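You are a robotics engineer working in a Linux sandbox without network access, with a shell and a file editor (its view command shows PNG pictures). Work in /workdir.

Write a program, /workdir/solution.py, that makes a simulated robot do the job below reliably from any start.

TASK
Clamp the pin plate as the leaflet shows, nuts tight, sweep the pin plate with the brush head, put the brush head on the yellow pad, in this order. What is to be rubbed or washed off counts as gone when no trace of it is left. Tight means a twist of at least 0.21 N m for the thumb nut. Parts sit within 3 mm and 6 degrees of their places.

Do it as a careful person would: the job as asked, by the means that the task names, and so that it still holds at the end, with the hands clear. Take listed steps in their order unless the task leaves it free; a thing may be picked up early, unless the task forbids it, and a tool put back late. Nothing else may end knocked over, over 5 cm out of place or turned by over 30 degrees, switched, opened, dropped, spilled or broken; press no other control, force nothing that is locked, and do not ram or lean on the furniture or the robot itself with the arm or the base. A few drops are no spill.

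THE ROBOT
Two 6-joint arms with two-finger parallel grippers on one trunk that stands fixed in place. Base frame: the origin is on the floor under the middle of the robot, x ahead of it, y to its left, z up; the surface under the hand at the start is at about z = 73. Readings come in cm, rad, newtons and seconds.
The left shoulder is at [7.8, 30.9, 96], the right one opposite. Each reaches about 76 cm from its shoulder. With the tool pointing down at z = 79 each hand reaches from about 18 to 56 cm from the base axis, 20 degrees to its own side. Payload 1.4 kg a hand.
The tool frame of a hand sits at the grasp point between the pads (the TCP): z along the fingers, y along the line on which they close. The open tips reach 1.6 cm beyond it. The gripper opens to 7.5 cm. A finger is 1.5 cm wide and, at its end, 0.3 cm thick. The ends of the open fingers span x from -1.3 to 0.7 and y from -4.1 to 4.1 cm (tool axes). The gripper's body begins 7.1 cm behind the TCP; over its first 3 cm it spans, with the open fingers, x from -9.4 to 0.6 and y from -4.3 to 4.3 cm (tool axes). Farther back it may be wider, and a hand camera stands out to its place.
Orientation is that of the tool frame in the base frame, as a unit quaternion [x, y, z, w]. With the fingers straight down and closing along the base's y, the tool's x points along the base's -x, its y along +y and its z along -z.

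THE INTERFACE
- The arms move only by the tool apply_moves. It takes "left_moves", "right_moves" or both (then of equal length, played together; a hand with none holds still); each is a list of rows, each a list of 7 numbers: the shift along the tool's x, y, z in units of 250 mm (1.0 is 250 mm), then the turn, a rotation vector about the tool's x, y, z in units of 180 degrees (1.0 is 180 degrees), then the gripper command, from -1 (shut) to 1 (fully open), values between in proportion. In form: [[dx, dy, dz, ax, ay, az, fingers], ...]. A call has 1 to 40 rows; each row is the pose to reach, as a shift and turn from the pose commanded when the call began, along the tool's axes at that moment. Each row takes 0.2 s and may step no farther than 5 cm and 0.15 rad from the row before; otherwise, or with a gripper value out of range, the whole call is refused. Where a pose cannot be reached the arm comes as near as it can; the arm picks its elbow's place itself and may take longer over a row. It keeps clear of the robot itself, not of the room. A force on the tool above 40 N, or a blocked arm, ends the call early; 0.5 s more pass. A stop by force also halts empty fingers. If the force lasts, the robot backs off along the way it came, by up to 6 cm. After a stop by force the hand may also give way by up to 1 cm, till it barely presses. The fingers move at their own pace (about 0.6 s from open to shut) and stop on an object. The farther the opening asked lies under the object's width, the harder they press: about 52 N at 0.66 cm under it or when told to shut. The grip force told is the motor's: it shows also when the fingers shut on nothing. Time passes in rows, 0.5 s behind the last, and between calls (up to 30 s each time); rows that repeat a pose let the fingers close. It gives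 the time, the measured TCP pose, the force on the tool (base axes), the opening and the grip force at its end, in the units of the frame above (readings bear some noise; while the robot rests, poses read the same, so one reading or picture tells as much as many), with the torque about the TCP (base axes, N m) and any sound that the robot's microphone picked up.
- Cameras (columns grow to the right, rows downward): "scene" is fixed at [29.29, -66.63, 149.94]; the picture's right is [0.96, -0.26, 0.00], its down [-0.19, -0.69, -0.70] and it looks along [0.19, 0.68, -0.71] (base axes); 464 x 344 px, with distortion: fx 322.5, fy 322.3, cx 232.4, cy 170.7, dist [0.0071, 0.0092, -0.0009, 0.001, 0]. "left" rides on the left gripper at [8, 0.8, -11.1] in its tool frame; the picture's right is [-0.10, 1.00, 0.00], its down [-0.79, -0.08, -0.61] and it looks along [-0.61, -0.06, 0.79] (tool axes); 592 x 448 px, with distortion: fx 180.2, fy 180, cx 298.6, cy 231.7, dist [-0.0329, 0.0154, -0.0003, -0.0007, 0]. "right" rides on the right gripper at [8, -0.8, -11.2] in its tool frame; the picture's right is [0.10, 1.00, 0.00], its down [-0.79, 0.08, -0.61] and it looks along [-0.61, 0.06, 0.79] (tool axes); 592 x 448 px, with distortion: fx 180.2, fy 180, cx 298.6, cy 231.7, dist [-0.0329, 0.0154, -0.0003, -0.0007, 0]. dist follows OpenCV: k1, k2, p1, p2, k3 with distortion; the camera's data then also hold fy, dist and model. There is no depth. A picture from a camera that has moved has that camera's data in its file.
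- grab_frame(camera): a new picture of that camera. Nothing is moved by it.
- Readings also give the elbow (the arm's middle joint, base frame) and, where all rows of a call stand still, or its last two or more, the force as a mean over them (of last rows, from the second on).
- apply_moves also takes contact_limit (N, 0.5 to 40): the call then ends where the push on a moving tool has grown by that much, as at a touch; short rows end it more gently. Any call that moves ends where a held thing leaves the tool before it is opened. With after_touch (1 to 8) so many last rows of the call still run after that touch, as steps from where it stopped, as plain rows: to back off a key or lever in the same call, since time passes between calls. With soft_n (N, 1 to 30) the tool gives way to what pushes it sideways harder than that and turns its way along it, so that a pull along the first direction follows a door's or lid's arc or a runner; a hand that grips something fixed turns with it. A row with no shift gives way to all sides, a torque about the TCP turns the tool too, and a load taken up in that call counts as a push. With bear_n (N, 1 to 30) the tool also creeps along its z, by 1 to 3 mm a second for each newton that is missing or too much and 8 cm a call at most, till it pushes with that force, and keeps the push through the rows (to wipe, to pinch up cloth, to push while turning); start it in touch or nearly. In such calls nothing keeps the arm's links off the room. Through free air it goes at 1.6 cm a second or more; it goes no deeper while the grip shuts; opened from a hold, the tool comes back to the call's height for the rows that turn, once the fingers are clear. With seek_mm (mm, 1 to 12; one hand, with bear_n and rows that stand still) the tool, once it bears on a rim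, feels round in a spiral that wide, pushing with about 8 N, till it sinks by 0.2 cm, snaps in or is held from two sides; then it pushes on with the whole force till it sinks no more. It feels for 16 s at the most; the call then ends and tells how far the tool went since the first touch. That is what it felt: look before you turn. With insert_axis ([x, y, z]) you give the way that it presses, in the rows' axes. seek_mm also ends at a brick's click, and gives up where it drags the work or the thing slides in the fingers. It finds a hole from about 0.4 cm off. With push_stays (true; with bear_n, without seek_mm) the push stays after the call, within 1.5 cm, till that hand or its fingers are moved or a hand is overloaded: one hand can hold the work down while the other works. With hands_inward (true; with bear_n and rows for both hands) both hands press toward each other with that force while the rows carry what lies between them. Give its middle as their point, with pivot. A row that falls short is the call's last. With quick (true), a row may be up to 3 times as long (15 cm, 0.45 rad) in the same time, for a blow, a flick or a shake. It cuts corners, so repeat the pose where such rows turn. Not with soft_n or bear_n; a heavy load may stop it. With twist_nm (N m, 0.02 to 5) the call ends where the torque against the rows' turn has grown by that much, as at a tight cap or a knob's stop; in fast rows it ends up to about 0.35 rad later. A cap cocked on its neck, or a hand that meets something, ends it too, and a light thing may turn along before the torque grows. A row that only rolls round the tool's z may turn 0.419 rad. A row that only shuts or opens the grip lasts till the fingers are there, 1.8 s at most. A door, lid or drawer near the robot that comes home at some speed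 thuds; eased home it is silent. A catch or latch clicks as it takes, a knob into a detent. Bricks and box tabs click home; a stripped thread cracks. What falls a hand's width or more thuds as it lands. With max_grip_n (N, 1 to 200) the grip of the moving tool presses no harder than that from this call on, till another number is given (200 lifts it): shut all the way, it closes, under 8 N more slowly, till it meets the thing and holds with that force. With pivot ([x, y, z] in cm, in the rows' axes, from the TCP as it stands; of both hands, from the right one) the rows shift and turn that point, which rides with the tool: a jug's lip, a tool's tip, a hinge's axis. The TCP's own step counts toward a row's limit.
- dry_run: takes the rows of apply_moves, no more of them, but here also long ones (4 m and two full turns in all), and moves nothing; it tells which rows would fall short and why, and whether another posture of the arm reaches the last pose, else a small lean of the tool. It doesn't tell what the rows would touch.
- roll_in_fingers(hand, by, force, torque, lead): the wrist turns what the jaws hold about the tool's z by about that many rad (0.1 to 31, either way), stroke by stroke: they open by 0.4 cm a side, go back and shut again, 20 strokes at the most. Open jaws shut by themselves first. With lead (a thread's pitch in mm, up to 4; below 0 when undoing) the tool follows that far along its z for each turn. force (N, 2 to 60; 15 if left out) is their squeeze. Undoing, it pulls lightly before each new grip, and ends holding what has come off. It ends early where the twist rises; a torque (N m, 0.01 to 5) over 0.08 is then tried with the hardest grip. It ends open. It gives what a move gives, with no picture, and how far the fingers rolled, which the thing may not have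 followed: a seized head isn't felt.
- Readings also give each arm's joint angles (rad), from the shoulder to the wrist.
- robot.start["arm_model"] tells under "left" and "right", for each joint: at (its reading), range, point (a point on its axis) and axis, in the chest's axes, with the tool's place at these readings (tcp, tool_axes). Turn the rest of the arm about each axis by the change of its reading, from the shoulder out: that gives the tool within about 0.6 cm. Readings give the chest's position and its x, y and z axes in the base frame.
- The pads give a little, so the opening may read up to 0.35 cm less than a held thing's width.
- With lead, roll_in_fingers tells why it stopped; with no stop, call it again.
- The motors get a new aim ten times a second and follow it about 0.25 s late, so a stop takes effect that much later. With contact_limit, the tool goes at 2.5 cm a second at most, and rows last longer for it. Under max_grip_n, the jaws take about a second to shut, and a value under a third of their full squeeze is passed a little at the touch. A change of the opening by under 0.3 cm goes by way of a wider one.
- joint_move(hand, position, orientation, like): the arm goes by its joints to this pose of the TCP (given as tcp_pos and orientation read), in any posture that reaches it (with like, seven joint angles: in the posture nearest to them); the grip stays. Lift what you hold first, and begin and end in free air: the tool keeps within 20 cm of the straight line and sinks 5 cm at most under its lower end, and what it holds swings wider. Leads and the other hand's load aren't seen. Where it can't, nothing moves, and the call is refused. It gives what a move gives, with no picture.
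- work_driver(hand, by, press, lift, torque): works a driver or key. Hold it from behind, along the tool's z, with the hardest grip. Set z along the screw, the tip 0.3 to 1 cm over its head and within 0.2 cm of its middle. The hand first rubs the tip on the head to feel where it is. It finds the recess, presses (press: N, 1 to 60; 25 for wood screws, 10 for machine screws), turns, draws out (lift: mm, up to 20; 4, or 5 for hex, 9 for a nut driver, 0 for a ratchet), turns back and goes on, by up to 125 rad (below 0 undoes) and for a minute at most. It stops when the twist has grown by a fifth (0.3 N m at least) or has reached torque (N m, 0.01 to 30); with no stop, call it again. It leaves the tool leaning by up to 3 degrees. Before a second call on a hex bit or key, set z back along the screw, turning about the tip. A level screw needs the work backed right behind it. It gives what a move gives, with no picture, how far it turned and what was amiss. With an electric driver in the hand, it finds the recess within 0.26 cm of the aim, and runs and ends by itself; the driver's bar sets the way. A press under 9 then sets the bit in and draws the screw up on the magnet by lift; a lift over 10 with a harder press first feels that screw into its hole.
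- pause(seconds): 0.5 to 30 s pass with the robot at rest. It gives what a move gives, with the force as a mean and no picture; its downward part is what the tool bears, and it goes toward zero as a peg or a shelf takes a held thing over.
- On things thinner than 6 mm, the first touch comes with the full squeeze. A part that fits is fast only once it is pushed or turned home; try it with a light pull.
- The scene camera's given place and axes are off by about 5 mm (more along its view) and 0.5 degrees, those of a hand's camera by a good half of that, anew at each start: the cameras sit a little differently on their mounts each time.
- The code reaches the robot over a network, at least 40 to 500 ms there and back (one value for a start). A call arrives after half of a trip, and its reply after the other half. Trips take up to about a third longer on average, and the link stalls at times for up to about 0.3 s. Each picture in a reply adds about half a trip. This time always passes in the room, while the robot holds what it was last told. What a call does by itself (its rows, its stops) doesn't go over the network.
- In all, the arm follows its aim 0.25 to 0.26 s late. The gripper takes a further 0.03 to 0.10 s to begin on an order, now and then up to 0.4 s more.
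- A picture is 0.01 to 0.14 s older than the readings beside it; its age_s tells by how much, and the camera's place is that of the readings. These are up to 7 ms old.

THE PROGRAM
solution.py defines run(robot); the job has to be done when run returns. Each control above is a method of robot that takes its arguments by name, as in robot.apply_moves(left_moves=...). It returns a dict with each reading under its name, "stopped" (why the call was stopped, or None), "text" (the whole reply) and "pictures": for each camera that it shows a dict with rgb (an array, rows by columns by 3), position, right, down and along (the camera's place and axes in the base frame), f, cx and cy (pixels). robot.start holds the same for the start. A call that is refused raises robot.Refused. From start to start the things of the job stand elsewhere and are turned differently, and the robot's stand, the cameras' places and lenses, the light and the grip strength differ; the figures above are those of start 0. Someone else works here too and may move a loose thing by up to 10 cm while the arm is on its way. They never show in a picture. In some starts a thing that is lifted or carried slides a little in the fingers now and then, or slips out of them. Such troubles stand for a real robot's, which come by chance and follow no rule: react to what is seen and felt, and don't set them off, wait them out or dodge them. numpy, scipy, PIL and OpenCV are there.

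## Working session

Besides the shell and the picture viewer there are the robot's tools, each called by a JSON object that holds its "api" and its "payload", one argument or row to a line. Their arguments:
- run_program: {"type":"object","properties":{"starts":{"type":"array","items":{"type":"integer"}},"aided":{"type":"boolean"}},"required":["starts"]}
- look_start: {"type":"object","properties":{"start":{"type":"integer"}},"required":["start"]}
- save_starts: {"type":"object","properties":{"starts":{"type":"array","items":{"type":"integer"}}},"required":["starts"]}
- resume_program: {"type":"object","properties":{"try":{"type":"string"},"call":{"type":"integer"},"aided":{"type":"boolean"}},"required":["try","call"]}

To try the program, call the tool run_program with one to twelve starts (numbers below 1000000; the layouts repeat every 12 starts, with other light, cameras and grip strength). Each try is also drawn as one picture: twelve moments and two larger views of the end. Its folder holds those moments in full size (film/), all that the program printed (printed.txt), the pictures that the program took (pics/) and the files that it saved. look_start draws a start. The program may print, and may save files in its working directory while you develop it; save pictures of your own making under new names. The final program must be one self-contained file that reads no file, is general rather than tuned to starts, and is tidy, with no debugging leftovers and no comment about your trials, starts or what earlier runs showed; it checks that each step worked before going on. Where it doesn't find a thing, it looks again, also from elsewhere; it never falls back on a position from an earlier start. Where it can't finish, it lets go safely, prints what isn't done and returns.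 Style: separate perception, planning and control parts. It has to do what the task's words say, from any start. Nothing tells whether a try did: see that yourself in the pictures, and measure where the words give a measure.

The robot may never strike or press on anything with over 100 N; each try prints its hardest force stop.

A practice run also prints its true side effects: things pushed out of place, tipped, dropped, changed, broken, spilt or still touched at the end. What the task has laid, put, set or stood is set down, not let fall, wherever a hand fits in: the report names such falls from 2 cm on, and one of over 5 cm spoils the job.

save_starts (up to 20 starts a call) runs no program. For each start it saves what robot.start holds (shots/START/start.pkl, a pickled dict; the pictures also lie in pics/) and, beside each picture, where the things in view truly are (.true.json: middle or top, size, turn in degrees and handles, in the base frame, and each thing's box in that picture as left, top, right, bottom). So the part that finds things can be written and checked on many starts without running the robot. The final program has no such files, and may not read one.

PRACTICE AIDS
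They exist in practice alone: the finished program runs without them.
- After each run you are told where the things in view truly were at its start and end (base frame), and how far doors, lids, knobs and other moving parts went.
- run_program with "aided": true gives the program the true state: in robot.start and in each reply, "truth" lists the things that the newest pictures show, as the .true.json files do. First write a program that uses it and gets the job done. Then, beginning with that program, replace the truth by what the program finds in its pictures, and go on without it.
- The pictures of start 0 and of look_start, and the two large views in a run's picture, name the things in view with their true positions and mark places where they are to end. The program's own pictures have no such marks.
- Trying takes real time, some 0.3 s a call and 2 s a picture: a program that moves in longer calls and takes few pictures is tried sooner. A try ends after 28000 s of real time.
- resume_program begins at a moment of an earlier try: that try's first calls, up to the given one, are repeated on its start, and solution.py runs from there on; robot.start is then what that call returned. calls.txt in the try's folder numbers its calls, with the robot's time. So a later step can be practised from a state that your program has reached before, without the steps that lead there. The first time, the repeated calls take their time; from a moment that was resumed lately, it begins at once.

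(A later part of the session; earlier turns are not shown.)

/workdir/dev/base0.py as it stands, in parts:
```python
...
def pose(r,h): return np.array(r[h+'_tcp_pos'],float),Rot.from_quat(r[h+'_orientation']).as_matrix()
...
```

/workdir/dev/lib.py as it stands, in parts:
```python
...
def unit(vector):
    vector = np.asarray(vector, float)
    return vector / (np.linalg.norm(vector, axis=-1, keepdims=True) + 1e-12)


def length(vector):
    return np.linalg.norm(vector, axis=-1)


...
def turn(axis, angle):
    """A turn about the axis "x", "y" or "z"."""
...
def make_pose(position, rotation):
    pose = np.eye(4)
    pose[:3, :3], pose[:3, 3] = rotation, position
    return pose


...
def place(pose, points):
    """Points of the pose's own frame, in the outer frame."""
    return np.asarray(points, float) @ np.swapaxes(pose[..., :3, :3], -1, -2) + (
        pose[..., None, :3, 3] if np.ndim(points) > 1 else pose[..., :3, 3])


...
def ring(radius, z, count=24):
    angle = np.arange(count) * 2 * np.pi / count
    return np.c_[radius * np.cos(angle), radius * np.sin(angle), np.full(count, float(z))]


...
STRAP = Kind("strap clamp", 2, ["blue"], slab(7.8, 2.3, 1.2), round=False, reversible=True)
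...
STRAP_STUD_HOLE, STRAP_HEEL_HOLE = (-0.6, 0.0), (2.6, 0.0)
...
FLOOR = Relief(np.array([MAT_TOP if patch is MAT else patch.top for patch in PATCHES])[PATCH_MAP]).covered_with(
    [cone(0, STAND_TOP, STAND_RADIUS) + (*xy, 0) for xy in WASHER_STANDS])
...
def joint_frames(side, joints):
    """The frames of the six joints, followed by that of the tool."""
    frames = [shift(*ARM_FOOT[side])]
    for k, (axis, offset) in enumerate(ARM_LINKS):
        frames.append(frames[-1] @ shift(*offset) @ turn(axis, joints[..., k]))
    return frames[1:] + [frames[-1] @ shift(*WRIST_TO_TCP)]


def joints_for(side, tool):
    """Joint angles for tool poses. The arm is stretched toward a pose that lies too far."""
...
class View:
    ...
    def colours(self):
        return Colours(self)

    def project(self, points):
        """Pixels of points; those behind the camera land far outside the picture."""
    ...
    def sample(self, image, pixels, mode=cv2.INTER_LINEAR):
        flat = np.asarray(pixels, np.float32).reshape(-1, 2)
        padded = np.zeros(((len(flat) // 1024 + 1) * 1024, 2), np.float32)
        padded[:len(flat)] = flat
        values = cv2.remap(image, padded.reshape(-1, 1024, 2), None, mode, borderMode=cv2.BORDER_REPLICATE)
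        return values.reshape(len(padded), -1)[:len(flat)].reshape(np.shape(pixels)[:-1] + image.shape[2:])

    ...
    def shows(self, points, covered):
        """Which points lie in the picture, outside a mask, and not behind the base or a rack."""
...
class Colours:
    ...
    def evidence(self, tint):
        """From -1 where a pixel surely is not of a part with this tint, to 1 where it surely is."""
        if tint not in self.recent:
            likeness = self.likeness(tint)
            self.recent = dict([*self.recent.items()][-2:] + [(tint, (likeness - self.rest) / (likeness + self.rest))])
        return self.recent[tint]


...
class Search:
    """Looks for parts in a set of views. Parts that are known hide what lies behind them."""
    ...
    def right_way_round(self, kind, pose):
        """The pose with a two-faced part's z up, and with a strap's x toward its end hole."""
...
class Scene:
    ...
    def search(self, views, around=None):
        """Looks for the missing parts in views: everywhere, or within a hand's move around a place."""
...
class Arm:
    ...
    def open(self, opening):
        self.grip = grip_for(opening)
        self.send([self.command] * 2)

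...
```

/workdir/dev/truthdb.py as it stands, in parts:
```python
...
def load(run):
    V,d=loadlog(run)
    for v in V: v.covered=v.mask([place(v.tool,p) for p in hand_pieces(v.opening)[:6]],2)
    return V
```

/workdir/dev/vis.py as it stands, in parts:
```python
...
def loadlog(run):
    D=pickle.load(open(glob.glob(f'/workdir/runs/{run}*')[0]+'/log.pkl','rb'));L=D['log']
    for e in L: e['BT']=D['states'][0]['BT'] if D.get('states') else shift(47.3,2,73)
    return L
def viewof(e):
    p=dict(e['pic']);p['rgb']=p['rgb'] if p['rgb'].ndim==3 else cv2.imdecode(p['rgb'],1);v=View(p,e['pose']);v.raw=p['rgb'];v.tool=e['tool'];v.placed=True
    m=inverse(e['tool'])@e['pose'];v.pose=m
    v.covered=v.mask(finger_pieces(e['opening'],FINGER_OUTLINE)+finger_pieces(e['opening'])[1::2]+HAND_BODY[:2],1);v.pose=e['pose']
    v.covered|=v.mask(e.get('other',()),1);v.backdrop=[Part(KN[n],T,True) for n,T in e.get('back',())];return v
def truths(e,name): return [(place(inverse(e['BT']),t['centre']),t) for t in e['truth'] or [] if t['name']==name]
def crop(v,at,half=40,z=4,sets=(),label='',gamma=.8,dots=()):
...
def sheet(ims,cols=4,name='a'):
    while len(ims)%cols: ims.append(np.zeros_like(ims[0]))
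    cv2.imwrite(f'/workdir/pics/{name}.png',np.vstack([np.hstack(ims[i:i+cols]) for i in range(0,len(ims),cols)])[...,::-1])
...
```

```bash
cd /workdir/dev; cat /workdir/runs/030_start61/notes.txt | cut -c1-170; cat > t3.py <<'E'
from vis import *
import re
O=pickle.load(open('/workdir/runs/030_start61/body.pkl','rb'))
from collections import Counter
print(Counter(re.sub(r'[\d.]+','',re.search(r'\(row \d+: (.*?);',t)[1]) if '(row' in t else t[:30] for s,P,t in O))
for s,P,t in O:
    g=re.search(r'\(row (\d+): (.*?);',t)
    if g and 'body' in g[2]:
        k=int(g[1])-1;j=joints_for(s,P[k]);F=joint_frames(s,j)
        print(s[0],k,'tcp',P[k][:3,3].round(0),'elb',F[2][:3,3].round(0),'wr',F[3][:3,3].round(0),F[4][:3,3].round(0),'cam',place(P[k],(8,0,-12)).round(0),j.round(1))
E
python t3.py
```

```text
 288 p-1  == t=0 real=611 buffer sleeve right 12.2 [  9.1 -43.9   0.9] lean 30 hd   97 pit -30 jaw   0 -> [  0.  -10.2   5.1] lean 60 hd  -15 pit  60 jaw   0 
 292 p0   refit buffer sleeve merit 1.43 mm [-0.3  3.9 -0. ] deg [-0.  -0.  -4.1] at [  9.  -43.5   0.9] tilt 90 | err mm [0.3 0.3 0.8] true tilt 90
 293 p0      settle [2.6 1.7 0.9]
 294 p0      settle [0.5 0.3 0.1]
 296 p0   z 1.30 [  9.07 -43.45   2.61] [-2.8  0.2  0.8] [ 0.02 -0.01 -0.02]
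 298 p0   z 1.05 [  9.05 -43.44   2.37] [-1.7 -0.5  0.9] [ 0.05 -0.02  0.02]
 300 p0   z 0.80 [  9.06 -43.4    2.08] [-0.2 -0.3  1.3] [0.   0.   0.02]
 302 p0   z 0.55 [  9.05 -43.42   2.  ] [-3.2 -0.1  4. ] [ 0.37 -0.04  0.13]
 304 p0   z 0.30 [  9.05 -43.45   1.93] [-4.2  0.5  8.6] [ 0.8  -0.1   0.22]
 306 p0   z 0.05 [  9.04 -43.47   1.89] [-4.6  0.6 11.2] [ 1.1  -0.15  0.31]
 308 p0   z -0.20 [  9.01 -43.5    1.84] [-5.   0.6 13.7] [ 1.44 -0.22  0.38]
 310 p0   z -0.45 [  9.   -43.54   1.81] [-6.   0.5 16.8] [ 1.76 -0.22  0.45]
 312 p0   z -0.70 [  9.02 -43.55   1.8 ] [-7.5  0.2 19.2] [ 2.07 -0.28  0.5 ]
 314 p0   z -0.95 [  9.01 -43.55   1.79] [-7.2  1.1 22.6] [ 2.45 -0.32  0.63]
Counter({"the arm would meet the robot's body": 101, 'every row is in reach': 79})
l 16 tcp [25. 25. 76.] elb [ 13.  26. 122.] wr [22. 19. 99.] [22. 20. 92.] cam [18. 13. 81.] [-0.6  0.2  2.7  0.3 -0.6 -1.7]
l 25 tcp [26. 29. 89.] elb [-10.  34. 115.] wr [ 14.  28. 110.] [ 18.  27. 104.] cam [12. 26. 93.] [-0.2 -0.8  2.8  0.5 -0.3 -0.4]
l 28 tcp [21. 13. 85.] elb [  3.  38. 120.] wr [ 11.  19. 106.] [ 13.  15. 100.] cam [ 7. 17. 88.] [-1.1 -0.4  2.8  0.2 -0.6 -0.7]
l 13 tcp [30.  8. 82.] elb [ 10.  24. 122.] wr [15. 16. 98.] [19. 11. 94.] cam [18. 15. 81.] [-1.   0.2  2.8 -0.8 -0.5 -0.1]
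l 19 tcp [27. 23. 79.] elb [  6.  30. 122.] wr [ 22.  26. 103.] [24. 25. 96.] cam [18. 31. 86.] [-0.3 -0.1  2.8  0.   0.2  0.4]
l 27 tcp [18. 17. 85.] elb [  2.  36. 121.] wr [ 14.  17. 109.] [ 14.  16. 102.] cam [ 6. 14. 92.] [-1.  -0.4  2.6  0.7 -0.5 -1.3]
l 21 tcp [27. 17. 76.] elb [ 13.  21. 121.] wr [15. 16. 96.] [17. 14. 89.] cam [22. 26. 86.] [-1.   0.4  2.8 -0.5 -0.4  0.9]
l 28 tcp [19. 10. 86.] elb [  7.  28. 122.] wr [ 20.  10. 111.] [ 21.   9. 103.] cam [10. 15. 97.] [-1.   0.   2.3  0.7 -0.1 -0.4]
l 19 tcp [23. 26. 83.] elb [  0.  33. 121.] wr [ 19.  23. 107.] [ 20.  23. 100.] cam [23. 35. 95.] [-0.5 -0.3  2.7  0.6 -0.   1.3]
l 26 tcp [20. 15. 95.] elb [-12.  40. 110.] wr [ 10.  28. 113.] [ 15.  25. 108.] cam [13. 28. 95.] [-0.5 -1.   2.7  0.6  0.5  0.4]
l 21 tcp [29.  5. 83.] elb [  9.  26. 122.] wr [ 17.  16. 101.] [20. 11. 96.] cam [17. 13. 83.] [-0.9  0.1  2.7 -0.6 -0.3 -0.2]
l 19 tcp [27.  4. 79.] elb [ 11.  23. 122.] wr [ 18.  14. 100.] [21. 10. 93.] cam [30. 16. 86.] [-0.9  0.2  2.6 -0.3  0.2  1.3]
l 25 tcp [18. 15. 84.] elb [  4.  36. 121.] wr [ 10.  16. 107.] [ 11.  15. 100.] cam [ 4. 15. 88.] [-1.3 -0.3  2.7  0.5 -0.7 -1.2]
l 26 tcp [17. 24. 91.] elb [ -5.  33. 119.] wr [ 19.  27. 115.] [ 19.  27. 108.] cam [ 11.  18. 102.] [-0.2 -0.5  2.5  1.1 -0.1 -1.1]
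l 26 tcp [24. 34. 85.] elb [  6.  30. 122.] wr [ 21.  21. 103.] [19. 22. 96.] cam [19. 21. 83.] [-0.5 -0.1  2.7  0.7 -1.1 -1.8]
l 11 tcp [30.  2. 76.] elb [ 14.  19. 120.] wr [20. 10. 97.] [23.  6. 91.] cam [18.  9. 80.] [-1.   0.4  2.5 -0.5 -0.3 -0.3]
l 17 tcp [26. 30. 89.] elb [ -5.  30. 119.] wr [ 19.  30. 112.] [ 22.  30. 105.] cam [13. 32. 96.] [ 0.  -0.5  2.6  0.6  0.1  0.2]
l 15 tcp [32. 25. 86.] elb [ -0.  33. 121.] wr [ 16.  25. 103.] [21. 22. 98.] cam [18. 22. 86.] [-0.5 -0.4  2.9 -0.3 -0.6 -0.4]
l 23 tcp [19.  8. 82.] elb [ 10.  25. 122.] wr [ 22.   9. 107.] [22.  9. 99.] cam [11.  3. 93.] [-0.9  0.2  2.3  0.7 -0.1 -1.4]
l 20 tcp [22. 22. 91.] elb [-18.  29. 102.] wr [  7.  30. 108.] [ 13.  30. 103.] cam [11. 32. 90.] [ 0.1 -1.3  2.9  0.7  0.7  0.5]
l 23 tcp [26. 13. 82.] elb [  3.  32. 122.] wr [ 16.  23. 102.] [20. 20. 97.] cam [17. 24. 85.] [-0.6 -0.2  2.9 -0.3  0.2  0.2]
l 10 tcp [ 32. -15.  87.] elb [ 13.   8. 111.] wr [ 21. -16. 108.] [ 21. -17. 100.] cam [ 18. -19.  88.] [-1.3  1.   1.   1.1 -0.9 -1.5]
l 24 tcp [24.  2. 79.] elb [ 11.  23. 122.] wr [16. 14. 99.] [19. 10. 94.] cam [16. 14. 82.] [-1.   0.2  2.7 -0.6  0.   0. ]
l 21 tcp [ 29. -14.  75.] elb [ 15.  11. 114.] wr [23. -6. 98.] [24. -8. 91.] cam [ 19. -19.  84.] [-1.1  0.8  1.7  0.3 -0.4 -2. ]
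l 25 tcp [22. 16. 88.] elb [ -3.  38. 118.] wr [ 15.  22. 111.] [ 18.  20. 105.] cam [12. 25. 94.] [-0.7 -0.6  2.7  0.5 -0.  -0. ]
l 19 tcp [31. 24. 79.] elb [  8.  29. 122.] wr [ 22.  26. 102.] [26. 25. 95.] cam [18. 25. 85.] [-0.3  0.   2.8 -0.2 -0.1 -0.1]
l 15 tcp [31. -1. 80.] elb [ 13.  17. 119.] wr [ 22.   1. 102.] [23. -2. 95.] cam [17. -2. 84.] [-1.1  0.5  2.   0.2 -0.7 -1. ]
l 23 tcp [19.  4. 88.] elb [  9.  25. 122.] wr [ 20.   5. 112.] [ 20.   5. 105.] cam [13. -4. 98.] [-1.1  0.1  2.1  1.  -0.2 -2. ]
l 18 tcp [30. -3. 77.] elb [ 16.  18. 119.] wr [23. 11. 96.] [26.  7. 90.] cam [19. -3. 85.] [-0.8  0.5  2.4 -0.5 -0.1 -1.5]
l 27 tcp [22. -5. 81.] elb [ 13.  15. 118.] wr [ 22.  -5. 105.] [23. -6. 98.] cam [17.  4. 91.] [-1.1  0.6  1.8  0.6 -0.  -0.1]
l 27 tcp [16. 12. 87.] elb [  6.  32. 122.] wr [  9.  10. 110.] [  9.  11. 103.] cam [ 3.  9. 91.] [-1.4 -0.2  2.5  0.9 -0.7 -1.6]
l 19 tcp [25. 29. 84.] elb [-10.  31. 116.] wr [ 13.  29. 105.] [ 18.  29. 100.] cam [11. 29. 88.] [-0.1 -0.7  3.   0.3 -0.1 -0.1]
l 19 tcp [27. -8. 75.] elb [ 14.  14. 117.] wr [22. -2. 98.] [23. -5. 92.] cam [17.  1. 81.] [-1.1  0.7  2.  -0.  -0.2 -0.3]
l 19 tcp [28. 33. 91.] elb [-12.  29. 113.] wr [ 13.  30. 110.] [ 19.  30. 105.] cam [14. 29. 93.] [ 0.  -0.9  2.8  0.4 -0.2 -0.2]
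l 27 tcp [19. 17. 79.] elb [  5.  31. 122.] wr [ 19.  23. 102.] [20. 22. 95.] cam [ 9. 17. 89.] [-0.5 -0.1  2.8  0.2  0.1 -0.8]
l 18 tcp [30. -1. 81.] elb [ 12.  20. 121.] wr [18.  9. 99.] [20.  4. 94.] cam [17.  5. 81.] [-1.1  0.4  2.5 -0.6 -0.5 -0.4]
l 13 tcp [32. 29. 84.] elb [ -1.  32. 121.] wr [ 17.  28. 104.] [22. 26. 98.] cam [18. 26. 86.] [-0.2 -0.4  2.9 -0.2 -0.3 -0.3]
l 28 tcp [20. 16. 77.] elb [ 11.  26. 122.] wr [ 23.  18. 101.] [23. 18. 94.] cam [13. 12. 89.] [-0.6  0.2  2.6  0.4 -0.  -1.1]
l 26 tcp [19. 30. 84.] elb [ -5.  30. 119.] wr [ 18.  30. 108.] [ 20.  30. 101.] cam [11. 24. 94.] [ 0.  -0.5  2.7  0.7 -0.1 -0.6]
l 18 tcp [24. -5. 83.] elb [ 11.  21. 121.] wr [15. 12. 98.] [18.  6. 94.] cam [17.  8. 81.] [-1.1  0.3  2.7 -0.9 -0.  -0. ]
l 18 tcp [29. 14. 76.] elb [ 15.  24. 121.] wr [ 26.  15. 100.] [28. 14. 93.] cam [18. 16. 84.] [-0.6  0.4  2.4  0.1 -0.1 -0.4]
l 27 tcp [20. 20. 93.] elb [ -8.  38. 116.] wr [ 14.  25. 116.] [ 17.  24. 109.] cam [12. 30. 99.] [-0.5 -0.7  2.5  0.8  0.2  0.3]
l 14 tcp [26. 15. 83.] elb [  8.  23. 122.] wr [10. 17. 97.] [12. 13. 92.] cam [16. 24. 87.] [-1.3  0.2  2.9 -0.7 -0.9  0.6]
l 23 tcp [26. 28. 86.] elb [ -7.  31. 118.] wr [ 17.  29. 109.] [ 20.  29. 103.] cam [13. 31. 92.] [-0.1 -0.6  2.8  0.4  0.1  0.2]
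l 24 tcp [18. 10. 84.] elb [  9.  24. 122.] wr [ 19.   5. 108.] [ 19.   6. 101.] cam [ 8. 11. 95.] [-1.1  0.2  2.2  0.8 -0.3 -0.8]
l 23 tcp [19. -6. 87.] elb [  7.  26. 122.] wr [ 12.   8. 105.] [ 14.   3. 101.] cam [12.  6. 88.] [-1.3  0.1  2.5 -0.3 -0.2 -0.2]
l 17 tcp [24. 15. 79.] elb [ 11.  24. 122.] wr [ 23.  11. 103.] [23. 11. 96.] cam [26. 23. 91.] [-0.9  0.2  2.4  0.5 -0.   1. ]
l 20 tcp [22. 25. 93.] elb [ -8.  37. 115.] wr [ 14.  26. 116.] [ 17.  24. 110.] cam [ 9. 23. 99.] [-0.5 -0.7  2.5  0.9 -0.3 -0.5]
l 24 tcp [25. 27. 82.] elb [  3.  31. 122.] wr [ 21.  24. 105.] [22. 23. 98.] cam [16. 17. 88.] [-0.4 -0.2  2.7  0.4 -0.5 -1.2]
r 29 tcp [19. -3. 84.] elb [  9. -23. 122.] wr [ 19.  -3. 108.] [ 19.  -2. 101.] cam [ 13. -11.  94.] [1.1 0.2 2.1 0.6 0.  0.2]
r 27 tcp [17.  4. 87.] elb [  9. -19. 121.] wr [ 15.   3. 111.] [ 15.   4. 104.] cam [ 5.  3. 96.] [1.3 0.4 1.9 0.8 0.3 1.2]
r 27 tcp [ 20. -24.  81.] elb [ -1. -35. 120.] wr [ 16. -24. 105.] [ 17. -23.  98.] cam [  9. -18.  89.] [ 0.6 -0.4  2.9  0.5  0.4  1. ]
r 9 tcp [31. -1. 75.] elb [ 16. -14. 116.] wr [25.  1. 98.] [26.  2. 91.] cam [18.  3. 80.] [1.  0.7 1.9 0.4 0.6 1.2]
r 20 tcp [30. 18. 77.] elb [ 14.  -9. 113.] wr [21. 10. 98.] [23. 14. 92.] cam [17. 11. 80.] [1.2 0.9 1.6 0.1 0.5 0.6]
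r 11 tcp [ 30. -14.  77.] elb [ 13. -25. 121.] wr [ 26. -16. 101.] [ 28. -14.  95.] cam [ 18. -16.  85.] [0.6 0.3 2.5 0.1 0.2 0.4]
r 13 tcp [29. -6. 78.] elb [ 12. -21. 121.] wr [ 16. -15.  97.] [ 19. -11.  91.] cam [18.  0. 85.] [ 1.   0.3  2.7 -0.5  0.6  1.9]
r 16 tcp [ 30. -22.  77.] elb [ 12. -27. 122.] wr [ 19. -22.  99.] [ 22. -20.  92.] cam [ 18. -16.  81.] [ 0.5  0.2  2.8 -0.4  0.5  1. ]
r 15 tcp [28. 11. 76.] elb [ 13.  -4. 106.] wr [19. 18. 96.] [18. 16. 89.] cam [15. 18. 77.] [1.3 1.2 1.  1.3 0.9 2. ]
r 17 tcp [ 29. -11.  78.] elb [ 12. -18. 120.] wr [ 15. -12.  95.] [17. -8. 89.] cam [ 22. -20.  87.] [ 1.1  0.5  2.6 -0.5  0.6 -0.9]
r 22 tcp [ 24. -24.  85.] elb [ -6. -34. 118.] wr [ 15. -27. 108.] [ 19. -25. 101.] cam [ 11. -26.  91.] [ 0.3 -0.6  2.8  0.4  0.1  0.2]
r 18 tcp [ 29. -10.  77.] elb [ 14. -23. 121.] wr [ 26. -14. 101.] [ 28. -12.  94.] cam [ 18. -12.  86.] [0.7 0.3 2.4 0.1 0.1 0.6]
r 16 tcp [ 31. -11.  80.] elb [ 11. -25. 122.] wr [ 23. -13. 103.] [ 26. -11.  97.] cam [ 18. -11.  86.] [0.8 0.2 2.4 0.1 0.4 0.7]
r 25 tcp [ 19. -24.  78.] elb [  6. -30. 122.] wr [ 20. -23. 102.] [ 21. -22.  95.] cam [ 12. -30.  89.] [ 0.5 -0.1  2.8  0.3 -0.  -0.3]
r 10 tcp [32.  9. 78.] elb [ 14.  -9. 113.] wr [21. 10. 99.] [22. 11. 92.] cam [18. 12. 79.] [1.2 0.9 1.5 0.6 0.9 1.4]
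r 22 tcp [19. -5. 82.] elb [ 11. -20. 121.] wr [ 21.  -1. 106.] [21. -1. 99.] cam [ 16. -12.  94.] [ 1.1  0.4  2.   0.7  0.  -0. ]
r 21 tcp [ 23. -15.  82.] elb [  2. -33. 121.] wr [ 17. -22. 105.] [ 20. -20.  98.] cam [ 16. -26.  88.] [ 0.6 -0.3  2.8  0.1 -0.2 -0.3]
r 23 tcp [20. 12. 82.] elb [ 11. -14. 118.] wr [ 19.   7. 106.] [19.  8. 99.] cam [10. 15. 93.] [1.2 0.6 1.7 0.7 0.2 1.8]
r 26 tcp [25. -6. 85.] elb [  5. -31. 122.] wr [ 16. -16. 105.] [ 19. -12. 100.] cam [ 15. -16.  88.] [ 0.9 -0.1  2.7 -0.2  0.1  0.1]
r 13 tcp [29. 11. 81.] elb [ 15.  -9. 112.] wr [ 24.  13. 105.] [24. 13. 98.] cam [17. 17. 87.] [1.2 0.9 1.2 1.  0.5 1.6]
r 26 tcp [ 19. -14.  81.] elb [  3. -33. 122.] wr [ 17. -19. 105.] [ 19. -18.  98.] cam [  8. -14.  91.] [ 0.8 -0.2  2.7  0.3  0.1  1. ]
r 12 tcp [ 29. -26.  88.] elb [ -5. -37. 118.] wr [ 14. -25. 106.] [ 18. -22. 100.] cam [ 17. -17.  88.] [ 0.6 -0.6  2.9  0.2  0.8  1. ]
r 21 tcp [ 25. -19.  91.] elb [ -9. -29. 116.] wr [ 15. -30. 109.] [ 20. -31. 103.] cam [ 12. -24.  95.] [-0.  -0.7  2.8  0.3 -0.7  0.3]
r 15 tcp [32. -9. 80.] elb [ 11. -24. 122.] wr [ 21. -14. 101.] [ 24. -10.  95.] cam [ 18. -11.  83.] [ 0.8  0.2  2.5 -0.2  0.4  0.5]
r 26 tcp [ 20. -17.  80.] elb [ 10. -25. 122.] wr [ 22. -13. 104.] [ 22. -13.  96.] cam [ 15. -23.  92.] [ 0.8  0.2  2.5  0.5  0.1 -0.1]
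r 23 tcp [ 18. -15.  86.] elb [  6. -30. 122.] wr [ 19. -11. 110.] [ 19. -11. 103.] cam [ 15. -23.  98.] [ 1.  -0.1  2.4  0.8 -0.  -0.2]
r 23 tcp [22. -0. 78.] elb [ 10. -21. 121.] wr [ 14. -12.  98.] [16. -7. 93.] cam [ 18. -14.  81.] [ 1.1  0.3  2.7 -0.6  0.  -0.4]
r 20 tcp [31. 13. 78.] elb [ 15.  -7. 109.] wr [ 23.  16. 100.] [23. 16. 93.] cam [18. 18. 81.] [1.2 1.1 1.1 0.9 0.8 1.5]
r 25 tcp [ 24. -27.  84.] elb [  4. -30. 122.] wr [ 25. -27. 108.] [ 26. -27. 101.] cam [ 14. -27.  95.] [ 0.1 -0.1  2.5  0.6  0.   0.2]
r 24 tcp [25. -5. 78.] elb [ 10. -23. 122.] wr [ 17. -13. 100.] [ 19. -10.  93.] cam [ 27. -17.  85.] [ 1.   0.2  2.6 -0.3 -0.1 -1. ]
r 21 tcp [ 21. -29.  89.] elb [-15. -35. 107.] wr [  9. -29. 111.] [ 13. -28. 105.] cam [  9. -23.  94.] [ 0.2 -1.1  2.8  0.8  0.3  0.8]
r 16 tcp [28.  4. 76.] elb [ 13. -13. 117.] wr [15. -7. 93.] [18. -1. 88.] cam [15. -3. 75.] [ 1.2  0.7  2.4 -0.9  0.6  0.4]
r 14 tcp [30.  8. 76.] elb [ 15. -13. 116.] wr [25.  3. 99.] [26.  5. 92.] cam [19. 12. 84.] [1.1 0.7 1.8 0.3 0.4 1.6]
r 28 tcp [ 19. -26.  82.] elb [ -1. -31. 121.] wr [ 20. -28. 107.] [ 20. -28.  99.] cam [ 12. -19.  93.] [ 0.1 -0.3  2.7  0.7  0.1  1. ]
r 21 tcp [ 25. -10.  76.] elb [ 16. -18. 119.] wr [ 13. -21.  94.] [ 17. -17.  89.] cam [ 14. -19.  77.] [ 0.9  0.5  3.  -1.4  0.1  0.1]
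r 24 tcp [ 23. -26.  90.] elb [ -1. -41. 118.] wr [ 12. -21. 110.] [ 12. -20. 102.] cam [ 11. -19.  89.] [ 1.  -0.6  2.7  0.9  1.1  1.5]
r 25 tcp [ 19. -22.  91.] elb [  0. -33. 121.] wr [ 22. -21. 115.] [ 22. -21. 108.] cam [ 11. -25. 102.] [ 0.5 -0.3  2.4  1.   0.   0.1]
r 23 tcp [ 30. -21.  83.] elb [  1. -32. 121.] wr [ 18. -26. 104.] [ 23. -24.  98.] cam [ 18. -27.  87.] [ 0.3 -0.3  2.9 -0.2 -0.1 -0.1]
r 15 tcp [29. -9. 81.] elb [ 13. -19. 120.] wr [ 24.  -3. 104.] [24. -4. 96.] cam [19. -0. 85.] [1.  0.4 2.1 0.7 0.7 1.7]
r 22 tcp [ 23. -15.  76.] elb [ 12. -24. 122.] wr [ 22. -15. 100.] [ 24. -14.  93.] cam [ 17. -23.  86.] [ 0.7  0.2  2.6  0.1 -0.  -0.2]
r 17 tcp [ 26. -15.  84.] elb [  7. -27. 122.] wr [ 12. -14. 101.] [ 13. -11.  95.] cam [ 19. -23.  94.] [ 1.2  0.   2.7 -0.   0.8 -0.8]
r 15 tcp [ 32. -12.  84.] elb [  9. -25. 122.] wr [ 19. -11. 103.] [21. -9. 97.] cam [18. -8. 84.] [1.  0.1 2.5 0.  0.9 1. ]
r 25 tcp [25. -3. 78.] elb [ 13. -20. 121.] wr [ 22.  -6. 102.] [24. -4. 95.] cam [ 17. -11.  86.] [1.  0.4 2.3 0.1 0.1 0.1]
r 24 tcp [29. 11. 87.] elb [ 10. -19. 121.] wr [ 18.  -1. 105.] [ 20.   5. 100.] cam [17.  2. 88.] [ 1.2  0.4  2.1 -0.2  0.4  0.3]
r 25 tcp [ 25. -20.  91.] elb [ -4. -36. 119.] wr [ 18. -23. 115.] [ 21. -22. 108.] cam [ 13. -24.  98.] [ 0.5 -0.5  2.5  0.7  0.1  0.2]
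r 16 tcp [ 27. -27.  89.] elb [ -4. -31. 120.] wr [ 20. -28. 113.] [ 24. -27. 106.] cam [ 14. -29.  97.] [ 0.1 -0.5  2.5  0.6 -0.  -0. ]
r 25 tcp [ 19. -21.  77.] elb [  8. -29. 122.] wr [ 21. -22. 102.] [ 21. -22.  94.] cam [ 13. -14.  88.] [ 0.5 -0.   2.8  0.3  0.1  1.3]
r 23 tcp [22. -4. 79.] elb [ 10. -19. 120.] wr [ 17.  -2. 102.] [17. -1. 95.] cam [ 17. -12.  89.] [ 1.2  0.4  2.2  0.3  0.3 -0.2]
r 13 tcp [28. -4. 75.] elb [ 16. -19. 119.] wr [26. -7. 99.] [27. -6. 92.] cam [17. -9. 84.] [0.8 0.5 2.2 0.1 0.1 0.5]
r 19 tcp [31.  7. 77.] elb [ 16. -11. 114.] wr [ 26.   8. 101.] [27.  8. 93.] cam [19. 11. 83.] [1.1 0.8 1.5 0.7 0.5 1.4]
r 15 tcp [ 28. -11.  78.] elb [ 10. -26. 122.] wr [ 20. -18. 101.] [ 23. -15.  95.] cam [ 17. -19.  84.] [ 0.7  0.1  2.7 -0.3  0.   0. ]
r 13 tcp [29.  3. 80.] elb [ 12. -17. 119.] wr [ 20.  -0. 102.] [22.  3. 96.] cam [18. -4. 85.] [1.1 0.5 2.1 0.1 0.5 0.3]
```

```bash
cd /workdir/dev; cat > t3.py <<'E'
from vis import *
import re
O=pickle.load(open('/workdir/runs/030_start61/body.pkl','rb'))
pts=np.array([(8,0,-11.1),(-9.4,4,-8),(-9.4,-4,-8),(0,4,-8),(0,-4,-8),(-4.4,0,-16.6)])
B=[];G=[]
for s,P,t in O:
    g=re.search(r'\(row (\d+): (.*?);',t)
    k=int(g[1])-1 if g else len(P)
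    f=lambda T:place(T,pts)[:,0]
    if g: B.append(np.r_[f(P[k]).min(),f(P[k]).argmin(),place(P[k],pts)[f(P[k]).argmin(),1:]])
B=np.array(B)
for k in range(6): 
    b=B[B[:,1]==k];print(k,len(b),b[np.argsort(-b[:,0])][:4].round(0).tolist())
L=loadlog('029_start61');ims=[]
for p in (3,4,5,114,115,117): ims.append(crop(viewof(L[p]),(9.2,-26.8,2) if p!=117 else (0,0,6),half=100 if p>100 else 50,z=2 if p>100 else 4,label=str(p),gamma=.6))
sheet(ims,3)
E
python t3.py
```

```text
0 84 [[19.0, 0.0, -19.0, 84.0], [19.0, 0.0, -0.0, 84.0], [19.0, 0.0, -3.0, 85.0], [19.0, 0.0, 12.0, 83.0]]
1 2 [[16.0, 1.0, 3.0, 89.0], [16.0, 1.0, -3.0, 86.0]]
2 3 [[18.0, 2.0, 7.0, 87.0], [17.0, 2.0, 4.0, 86.0], [16.0, 2.0, 18.0, 91.0]]
3 4 [[18.0, 3.0, 29.0, 88.0], [16.0, 3.0, -4.0, 85.0], [16.0, 3.0, -3.0, 90.0], [14.0, 3.0, -14.0, 94.0]]
4 2 [[17.0, 4.0, -0.0, 86.0], [13.0, 4.0, 19.0, 99.0]]
5 6 [[19.0, 5.0, -11.0, 91.0], [18.0, 5.0, -22.0, 100.0], [17.0, 5.0, 14.0, 89.0], [17.0, 5.0, -8.0, 89.0]]
```

View /workdir/pics/a.png

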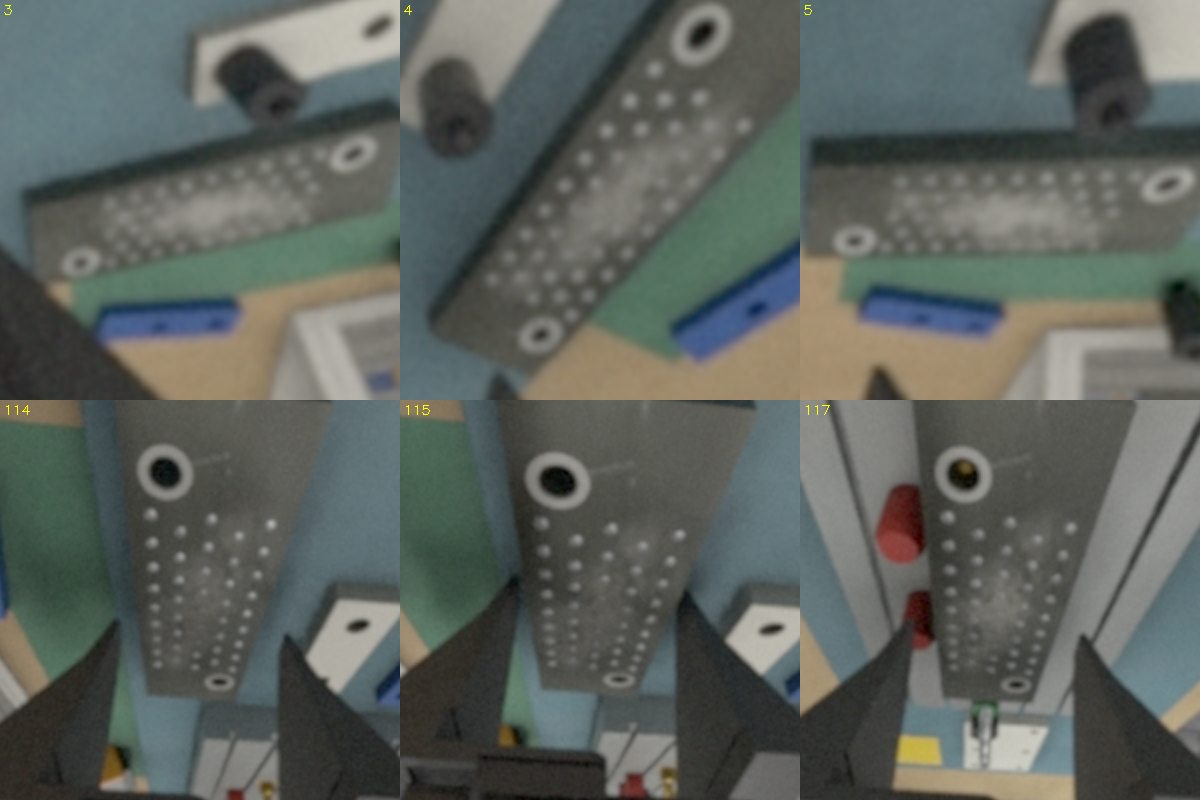

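```bash
cd /workdir/dev; cat > t4.py <<'E'
from vis import *
import sys
def direction(view,hidden,pose):
    score=0
    for face in (-1,1):
        holes=np.array([ring(0.15, face*STRAP.half[2], 6) + (*hole, 0) for hole in (STRAP_STUD_HOLE, STRAP_HEEL_HOLE)])
        points=place(pose,np.array([holes,holes*(-1,1,1)]).reshape(-1,3)).reshape(2,2,6,3)
        seen=view.shows(points,hidden).all((0,2))
        to=view.eye-points[0,:,0];facing=np.maximum(face*unit(to)@pose[:3,2],0)
        blue=view.sample(view.colours.evidence('blue'),view.project(points)).mean(-1)
        li=np.log(view.sample(view.image,view.project(points)).sum(-1).mean(-1)+20)
        score=score+np.array([(seen*(facing>0)*(blue[1]-blue[0])).sum(),(seen*(facing>0)*(li[1]-li[0])).sum(),(seen*facing).sum()/2])
    return score
R=[]
for run in sys.argv[1:]:
    L=loadlog(run)
    for k,e in enumerate(L):
        for s,pieces in e.get('pieces',[]):
            if s.startswith('refit strap'):
                c=pieces[0].reshape(2,2,2,3);ax=[unit(c[1,0,0]-c[0,0,0]),unit(c[0,1,0]-c[0,0,0]),unit(c[0,0,1]-c[0,0,0])];T=make_pose(pieces[0].mean(0),np.array(ax).T)
                t=min(truths(e,'strap clamp'),key=lambda t:length(t[0]-T[:3,3]),default=None)
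                if t is None or length(t[0]-T[:3,3])>1: continue
                a=np.radians(t[1]['turn']);right=T[:2,0]@(np.cos(a),np.sin(a))>0
                if not right: T=T@turn('z',np.pi)
                v=viewof(e);d=direction(v,v.covered,T);S=Search([v],FLOOR)
                R.append((d[2],run[-2:],k,d[:2],right,np.allclose(S.right_way_round(STRAP,T)[:3,0],T[:3,0])))
for r in sorted(R,key=first): print('%.2f'%r[0],*r[1:])
E
python - <<'E'
from vis import *
print(loadlog('029_start61')[126]['truth'][0])
E
OMP_NUM_THREADS=1 python t4.py 029_start6{0,1,2,4,5,7} 2>&1 | tail -70
```

```text
{'name': 'locating pin', 'centre': [45.8, 7.8, 77.4], 'size': [1.4, 1.4, 3.6], 'yaw': -148.0, 'tilt': 0, 'foot_top_z': [75.6, 79.2]}
Traceback (most recent call last):
  File "/workdir/dev/t4.py", line 23, in <module>
    a=np.radians(t[1]['turn']);right=T[:2,0]@(np.cos(a),np.sin(a))>0
                 ~~~~^^^^^^^^
KeyError: 'turn'
```

```bash
cd /workdir/dev; python sm.py 029_start64 029_start68 029_start65 | cut -c1-420
```

```text
# 029_start64
 !!surveyed {}
45 p15 button l (4,41) 5>5 |1v d1/0 L0.02 ok0.52,0.74
65 p19 button l (11,14) 15>15 |1v d1/0 L-0.03 ok0.52,0.76
85 p23 pin l (13,9) 25>25 |1v d1/0 L0.05 ok0.49,0.56
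105 p27 pin l (18,16) 30>30 |1v d0/0 L0.22 ok0.48,0.59
126 p31 pin l (-6,41) 10>10 |1v d1/0 L-0.07 ok0.79,0.64
147 p35 pin l (12,-2) 30>30 |1v d0/0 L0.11 ok0.74,0.68
167 p39 post r (1,-29) 0>0 |1v d1/0 L0.01 ok0.60,0.87
189 p43 post r (18,-29) 40>40 |1v d0/0 L0.11 ok0.10,0.76
210 p47 sleeve r (2,-41) 5>5 |1v d0/0 L-0.04 ok0.45,0.77
231 p51 sleeve r (19,-11) 40>40 |1v d1/0 L0.08 ok0.61,0.54
251 p55 plate r (9,-27) 20>20 |1v d1/0 L-0.02 ok0.44,0.84
272 p59 clamp r (-4,-35) 0>0 |1v d0/0 L0.05 ok0.65,0.85
293 p63 clamp r (-4,-22) 30>30 |1v d0/1 !the strap clamp does not go into its place !!set down strap clamp at [-13.4 15.3 1.4] tilt 1 !!sought ['strap clamp'] [-13.4 15.3 1.4] {}
326 p69 clamp l (-13,15) 10>10 |1v d0/0 L-0.04 ok0.64,0.85
348 p73 washer r (-10,-21) 0>0 |1v d0/0 L-0.11 ok0.73,0.54
370 p77 washer r (-10,-26) 30>30 |1v d0/0 L-0.14 ok0.49,0.62
390 p81 nut r (-10,-32) 5>5 |1v d0/0 L0.02 ok0.76,0.30
413 p85 nut r (13,-14) 30>30 |1v d0/0 L0.92 |1v d0/0 |d1/0 L0.07 ok0.75,0.42
449 p91 == TIGHTEN left 32 0.55 0.45 0.35 0.25 0.25 0.20 0.15 0.10 0.00 0.00 !!not tight [-0.02 -0.02 0.02 0.01 -0.02 0. -0.01 -0.03 -0.01 0. 0.01]  0.00 0.00 12 0.19 0.25 0.25 0.21 0.25 0.33 0.29] idle 0.05
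555 p103 == TIGHTEN right 32 0.55 0.55 0.55 0.40 0.35 0.25 0.15 0.00 0.00 !!not tight [ 0. -0.01 -0.03 -0.04 -0.05 -0.04 -0.03 -0.04 -0.03 -0.02  0.00 0.00 !!not tight [-0.02 -0.01 -0.08 -0.03 -0.01 -0.04 -0.04 -0.02 0.02 -0.03 0.00 0.00 .21 0.26 0.19 0.2 0.23 0.29 0.33 0.33] idle 0.06
682 p116 == TIGHTEN left 32 0.00 !tight [0.25 0.25 0.34 0.39] idle 0.05
692 p117 head l (9,34) 20>20 |1v d2/0 |d0/1 !!dust 0.14 change 0.44 |1v d0/1 !!dust 0.12 change 0.02 |1v d0/0 !!dust 0.14 change 0.02
766 p130 head l (0,10) 20>20 |1v d2/2 |d2/1 L0.02 ok0.69,0.54
780 p133 == END t=1500 real=3345
# 029_start68
 !!surveyed {}
46 p15 button l (9,30) 15>15 |1v d0/0 L0.04 ok0.55,0.56
66 p19 button l (19,16) 45>45 |1v d2/0 |d2/0 L0.08 ok0.58,0.82
89 p24 pin l (3,32) 5>5 |1v d0/0 L-0.03 ok0.43,0.35
108 p28 pin l (17,30) 35>35 |1v d0/0 L0.13 ok0.45,0.56
127 p32 pin l (-1,41) 25>25 |1v d1/0 L1.29 |1v d0/0 |d1/0 L1.66 ls0.22 |1v d0/0 L0.82 R0.76 |1v d0/0 L1.18 |1v d0/0 L0.16 ok0.75,0.71
184 p44 pin l (11,11) 35>35 |1v d1/0 L-0.02 ok0.72,0.79
204 p48 post r (18,-28) 25>25 |1v d0/0 L0.18 ok-0.02,0.68 ok0.48,0.70
237 p55 post r (17,-1) 35>35 |1v d0/0 L0.08 ok0.69,0.89
258 p59 sleeve r (2,-30) 0>0 |1v d0/0 L0.01 ok0.41,0.79
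279 p63 sleeve r (18,-17) 30>30 |1v d1/0 L-0.01 ok0.53,0.70
299 p67 plate r (9,-27) 0>0 |1v d10/24 |d9/23 !the pin plate does not go into its place !!set down pin plate at [-12.6 3.1 4.2] tilt 9 !!sought ['pin plate'] [-12.6 3.1 4.2] {}
337 p74 plate r (-12,2) 0>0 |1v d0/0 L0.05 ok0.20,0.86
359 p78 clamp r (-4,-22) 5>5 |1v d1/0 L-0.07 ok0.64,0.85
379 p82 clamp r (-4,-35) 20>20 |1v d0/0 L0.03 ok0.57,0.88
400 p86 washer r (-10,-21) 0>0 |1v d0/0 L-0.07 ok0.71,0.54
421 p90 washer r (-10,-26) 15>15 |1v d1/0 L-0.30 ok0.63,0.50
442 p94 nut r (-10,-32) 0>0 |1v d0/0 L0.01 ok0.77,0.47
461 p98 nut r (8,-40) 15>15 |1v d1/0 L0.02 ok0.69,0.38
486 p102 == TIGHTEN left 31 0.70 0.65 0.55 0.50 0.40 0.35 0.30 0.15 0.10 0.05 0.00 19 0.24 0.31 0.27 0.28 0.25 0.32 0.39] idle 0.06
582 p113 == TIGHTEN right 33 0.60 0.55 0.30 0.40 0.20 0.20 0.10 0.05 0.00 0.00 13 0.19 0.24 0.21 0.21 0.32 0.22 0.32] idle 0.05
669 p123 == TIGHTEN left 31 0.00 !tight [0.21 0.39 0.51] idle 0.06 !!short 0.6 ["w 1 (row 1: the arm can't take that pose from this postur
679 p124 head l (6,20) 35>35 |1v d3/1 |d3/0 !!dust 0.22 change 0.45 |1v d1/2 !!dust 0.17 change 0.05 |1v d0/1 !!dust 0.19 change 0.02
752 p137 head l (0,10) 35>35 |1v d4/4 |d5/1 L-0.10 ok0.65,0.47
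766 p140 == END t=1622 real=3515
# 029_start65
 !!surveyed {}
44 p15 button l (12,14) 20>20 |1v d0/0 L0.13 ok0.50,0.53
66 p19 button l (18,18) 35>35 |1v d1/0 L0.12 ok0.58,0.75
90 p23 pin l (1,18) 5>5 |1v d1/0 L0.01 ok0.49,0.58
111 p27 pin l (5,27) 0>0 STOP |1v d0/0 L-0.05
130 p31 pin l (-15,15) 35>55 |1v d0/0 L0.86 |1v d0/0 |d0/0 L0.00 ok0.49,0.79
162 p37 pin l (12,5) 30>30 |1v d1/0 L0.08 ok0.73,0.70
182 p41 pin l (18,3) 40>40 |1v d0/0 L0.15 ok0.75,0.65
205 p45 post r (2,-21) 0>0 |1v d0/0 L-0.04 ok0.63,0.88
228 p49 post r (3,-31) 0>0 STOP |1v d0/0 L0.07
248 p53 post l (-15,8) 40>50 |1v d0/0 L-0.02 ok0.61,0.79
271 p57 sleeve r (0,-35) 5>5 |1v d0/0 L-0.10 ok0.45,0.71
293 p61 sleeve r (11,-37) 30>30 |1v d0/0 L6.45 |1v d0/0 |d2/0 L-0.02 ok0.51,0.66
327 p67 plate r (9,-27) 20>20 |1v d1/0 L0.00 ok0.46,0.71
350 p71 clamp r (-4,-22) 0>0 |1v d0/0 L-0.04 ok0.64,0.84
372 p75 SHOVE right strap clamp [ 16.63 -36.28 0.6 ] [ 18.23 -37.49 0.6 ] lean 25 hd -99 pit 12 ja !!shoved None mm [ 1.5 -0.5 -0.1] deg [ 0. -0.4 -0. ] !!sought ['strap clamp'] [ 18.2 -37.5 0.6] {}
390 p79 clamp r (19,-38) 25>25 STOP |1v d1/1 L0.03
413 p83 clamp l (-14,16) 0>0 |1v d0/1 L0.05 ok0.62,0.76
435 p87 washer r (-10,-21) 0>0 |1v d3/0 |d5/0 L0.03 ok0.73,0.41
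462 p92 washer r (-10,-26) 30>30 |1v d1/0 L0.06 ok0.54,0.61
483 p96 nut r (-10,-38) 5>5 |1v d0/0 L-0.00 ok0.78,0.41
506 p100 nut r (-10,-32) 30>30 |1v d0/0 L1.03 |1v d0/0 |d1/0 L0.85 |1v d0/0 L-0.09 ok0.63,0.31
548 p107 == TIGHTEN left 33 0.55 0.45 0.40 0.45 0.20 0.20 0.15 0.10 0.00 0.00 .19 0.19 0.29 0.28 0.28 0.26 0.3 0.33] idle 0.05
642 p117 == TIGHTEN right 32 0.45 0.30 0.25 0.15 0.10 0.05 0.15 0.00 0.00 !!not tight [ 0.03 0.02 0.02 0.02 -0.01 -0.02 0. 0.05 0.06 0.02 -0.02]  0.00 0.00 !!not tight [-0.02 0.02 0. 0.02 0.02 0.02 0.02 0. 0.02 0.02 0. ] idle 0 0.00 0.00 0.22 0.28 0.2 0.2 0.26 0.25 0.32 0.34] idle 0.03
768 p130 == TIGHTEN left 33 0.00 !tight [0.27 0.44 0.55] idle 0.05
777 p131 head l (-8,48) 40>50 |1v d1/1 !!dust 0.03 change nan |1v d0/0 !!dust 0.07 change 0.03 |1v d0/1 !!dust 0.06 change 0.02
845 p143 head l (0,10) 50>50 |1v d1/0 L-0.10 ok0.49,0.39
856 p145 == END t=1532 real=3311
```

```bash
cd /workdir/dev; sed -i "s/\['turn'\]/['yaw']/" t4.py; OMP_NUM_THREADS=1 python t4.py 029_start6{0,1,2,4,5,7} 2>&1 | tail -70
```

```text
0.23 61 165 [-0.74 -0.48] True False
0.23 61 187 [-0.51 -0.19] True False
0.24 61 132 [-0.77  0.06] True False
0.25 61 127 [-0.7   0.28] True False
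0.28 61 183 [0.07 0.26] True True
0.28 61 185 [0.02 0.36] True True
0.29 65 76 [0.19 1.15] True True
0.31 60 69 [0.14 1.97] True True
0.37 62 84 [1.27 2.56] True True
0.37 61 131 [0.12 1.14] True True
0.37 61 126 [0.24 1.36] True True
0.38 61 186 [0.09 0.76] True True
0.38 64 65 [1.43 2.54] True True
0.38 61 164 [0.06 0.74] True True
0.40 67 72 [0.05 1.56] True True
0.43 67 77 [0.72 2.33] True True
0.43 60 68 [0.69 2.17] True True
0.46 61 184 [0.23 1.31] True True
0.46 62 83 [1.53 2.76] True True
0.47 65 81 [0.8 1.9] True True
0.49 64 64 [1.35 3.1 ] True True
0.49 60 64 [0.25 2.1 ] True True
0.49 61 122 [0.17 1.2 ] True True
0.50 67 76 [1.07 3.09] True True
0.53 65 83 [0.68 4.83] True True
0.55 65 80 [1.14 2.33] True True
0.82 61 119 [0.88 1.78] True True
0.85 65 73 [0.75 1.54] True True
0.86 61 118 [0.76 1.83] True True
0.86 65 85 [1.17 2.25] True True
0.87 60 61 [0.7  1.42] True True
0.87 65 72 [0.98 1.74] True True
0.88 64 61 [1.8 1.5] True True
0.89 60 60 [1.1  1.56] True True
0.89 65 84 [1.17 2.1 ] True True
0.90 62 78 [2.06 1.18] True True
0.91 64 60 [1.85 2.11] True True
0.92 67 69 [1.73 0.83] True True
0.93 62 77 [2.17 1.72] True True
0.94 67 68 [2.07 1.1 ] True True
0.94 64 71 [1.96 1.49] True True
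0.94 64 70 [1.93 1.92] True True
```

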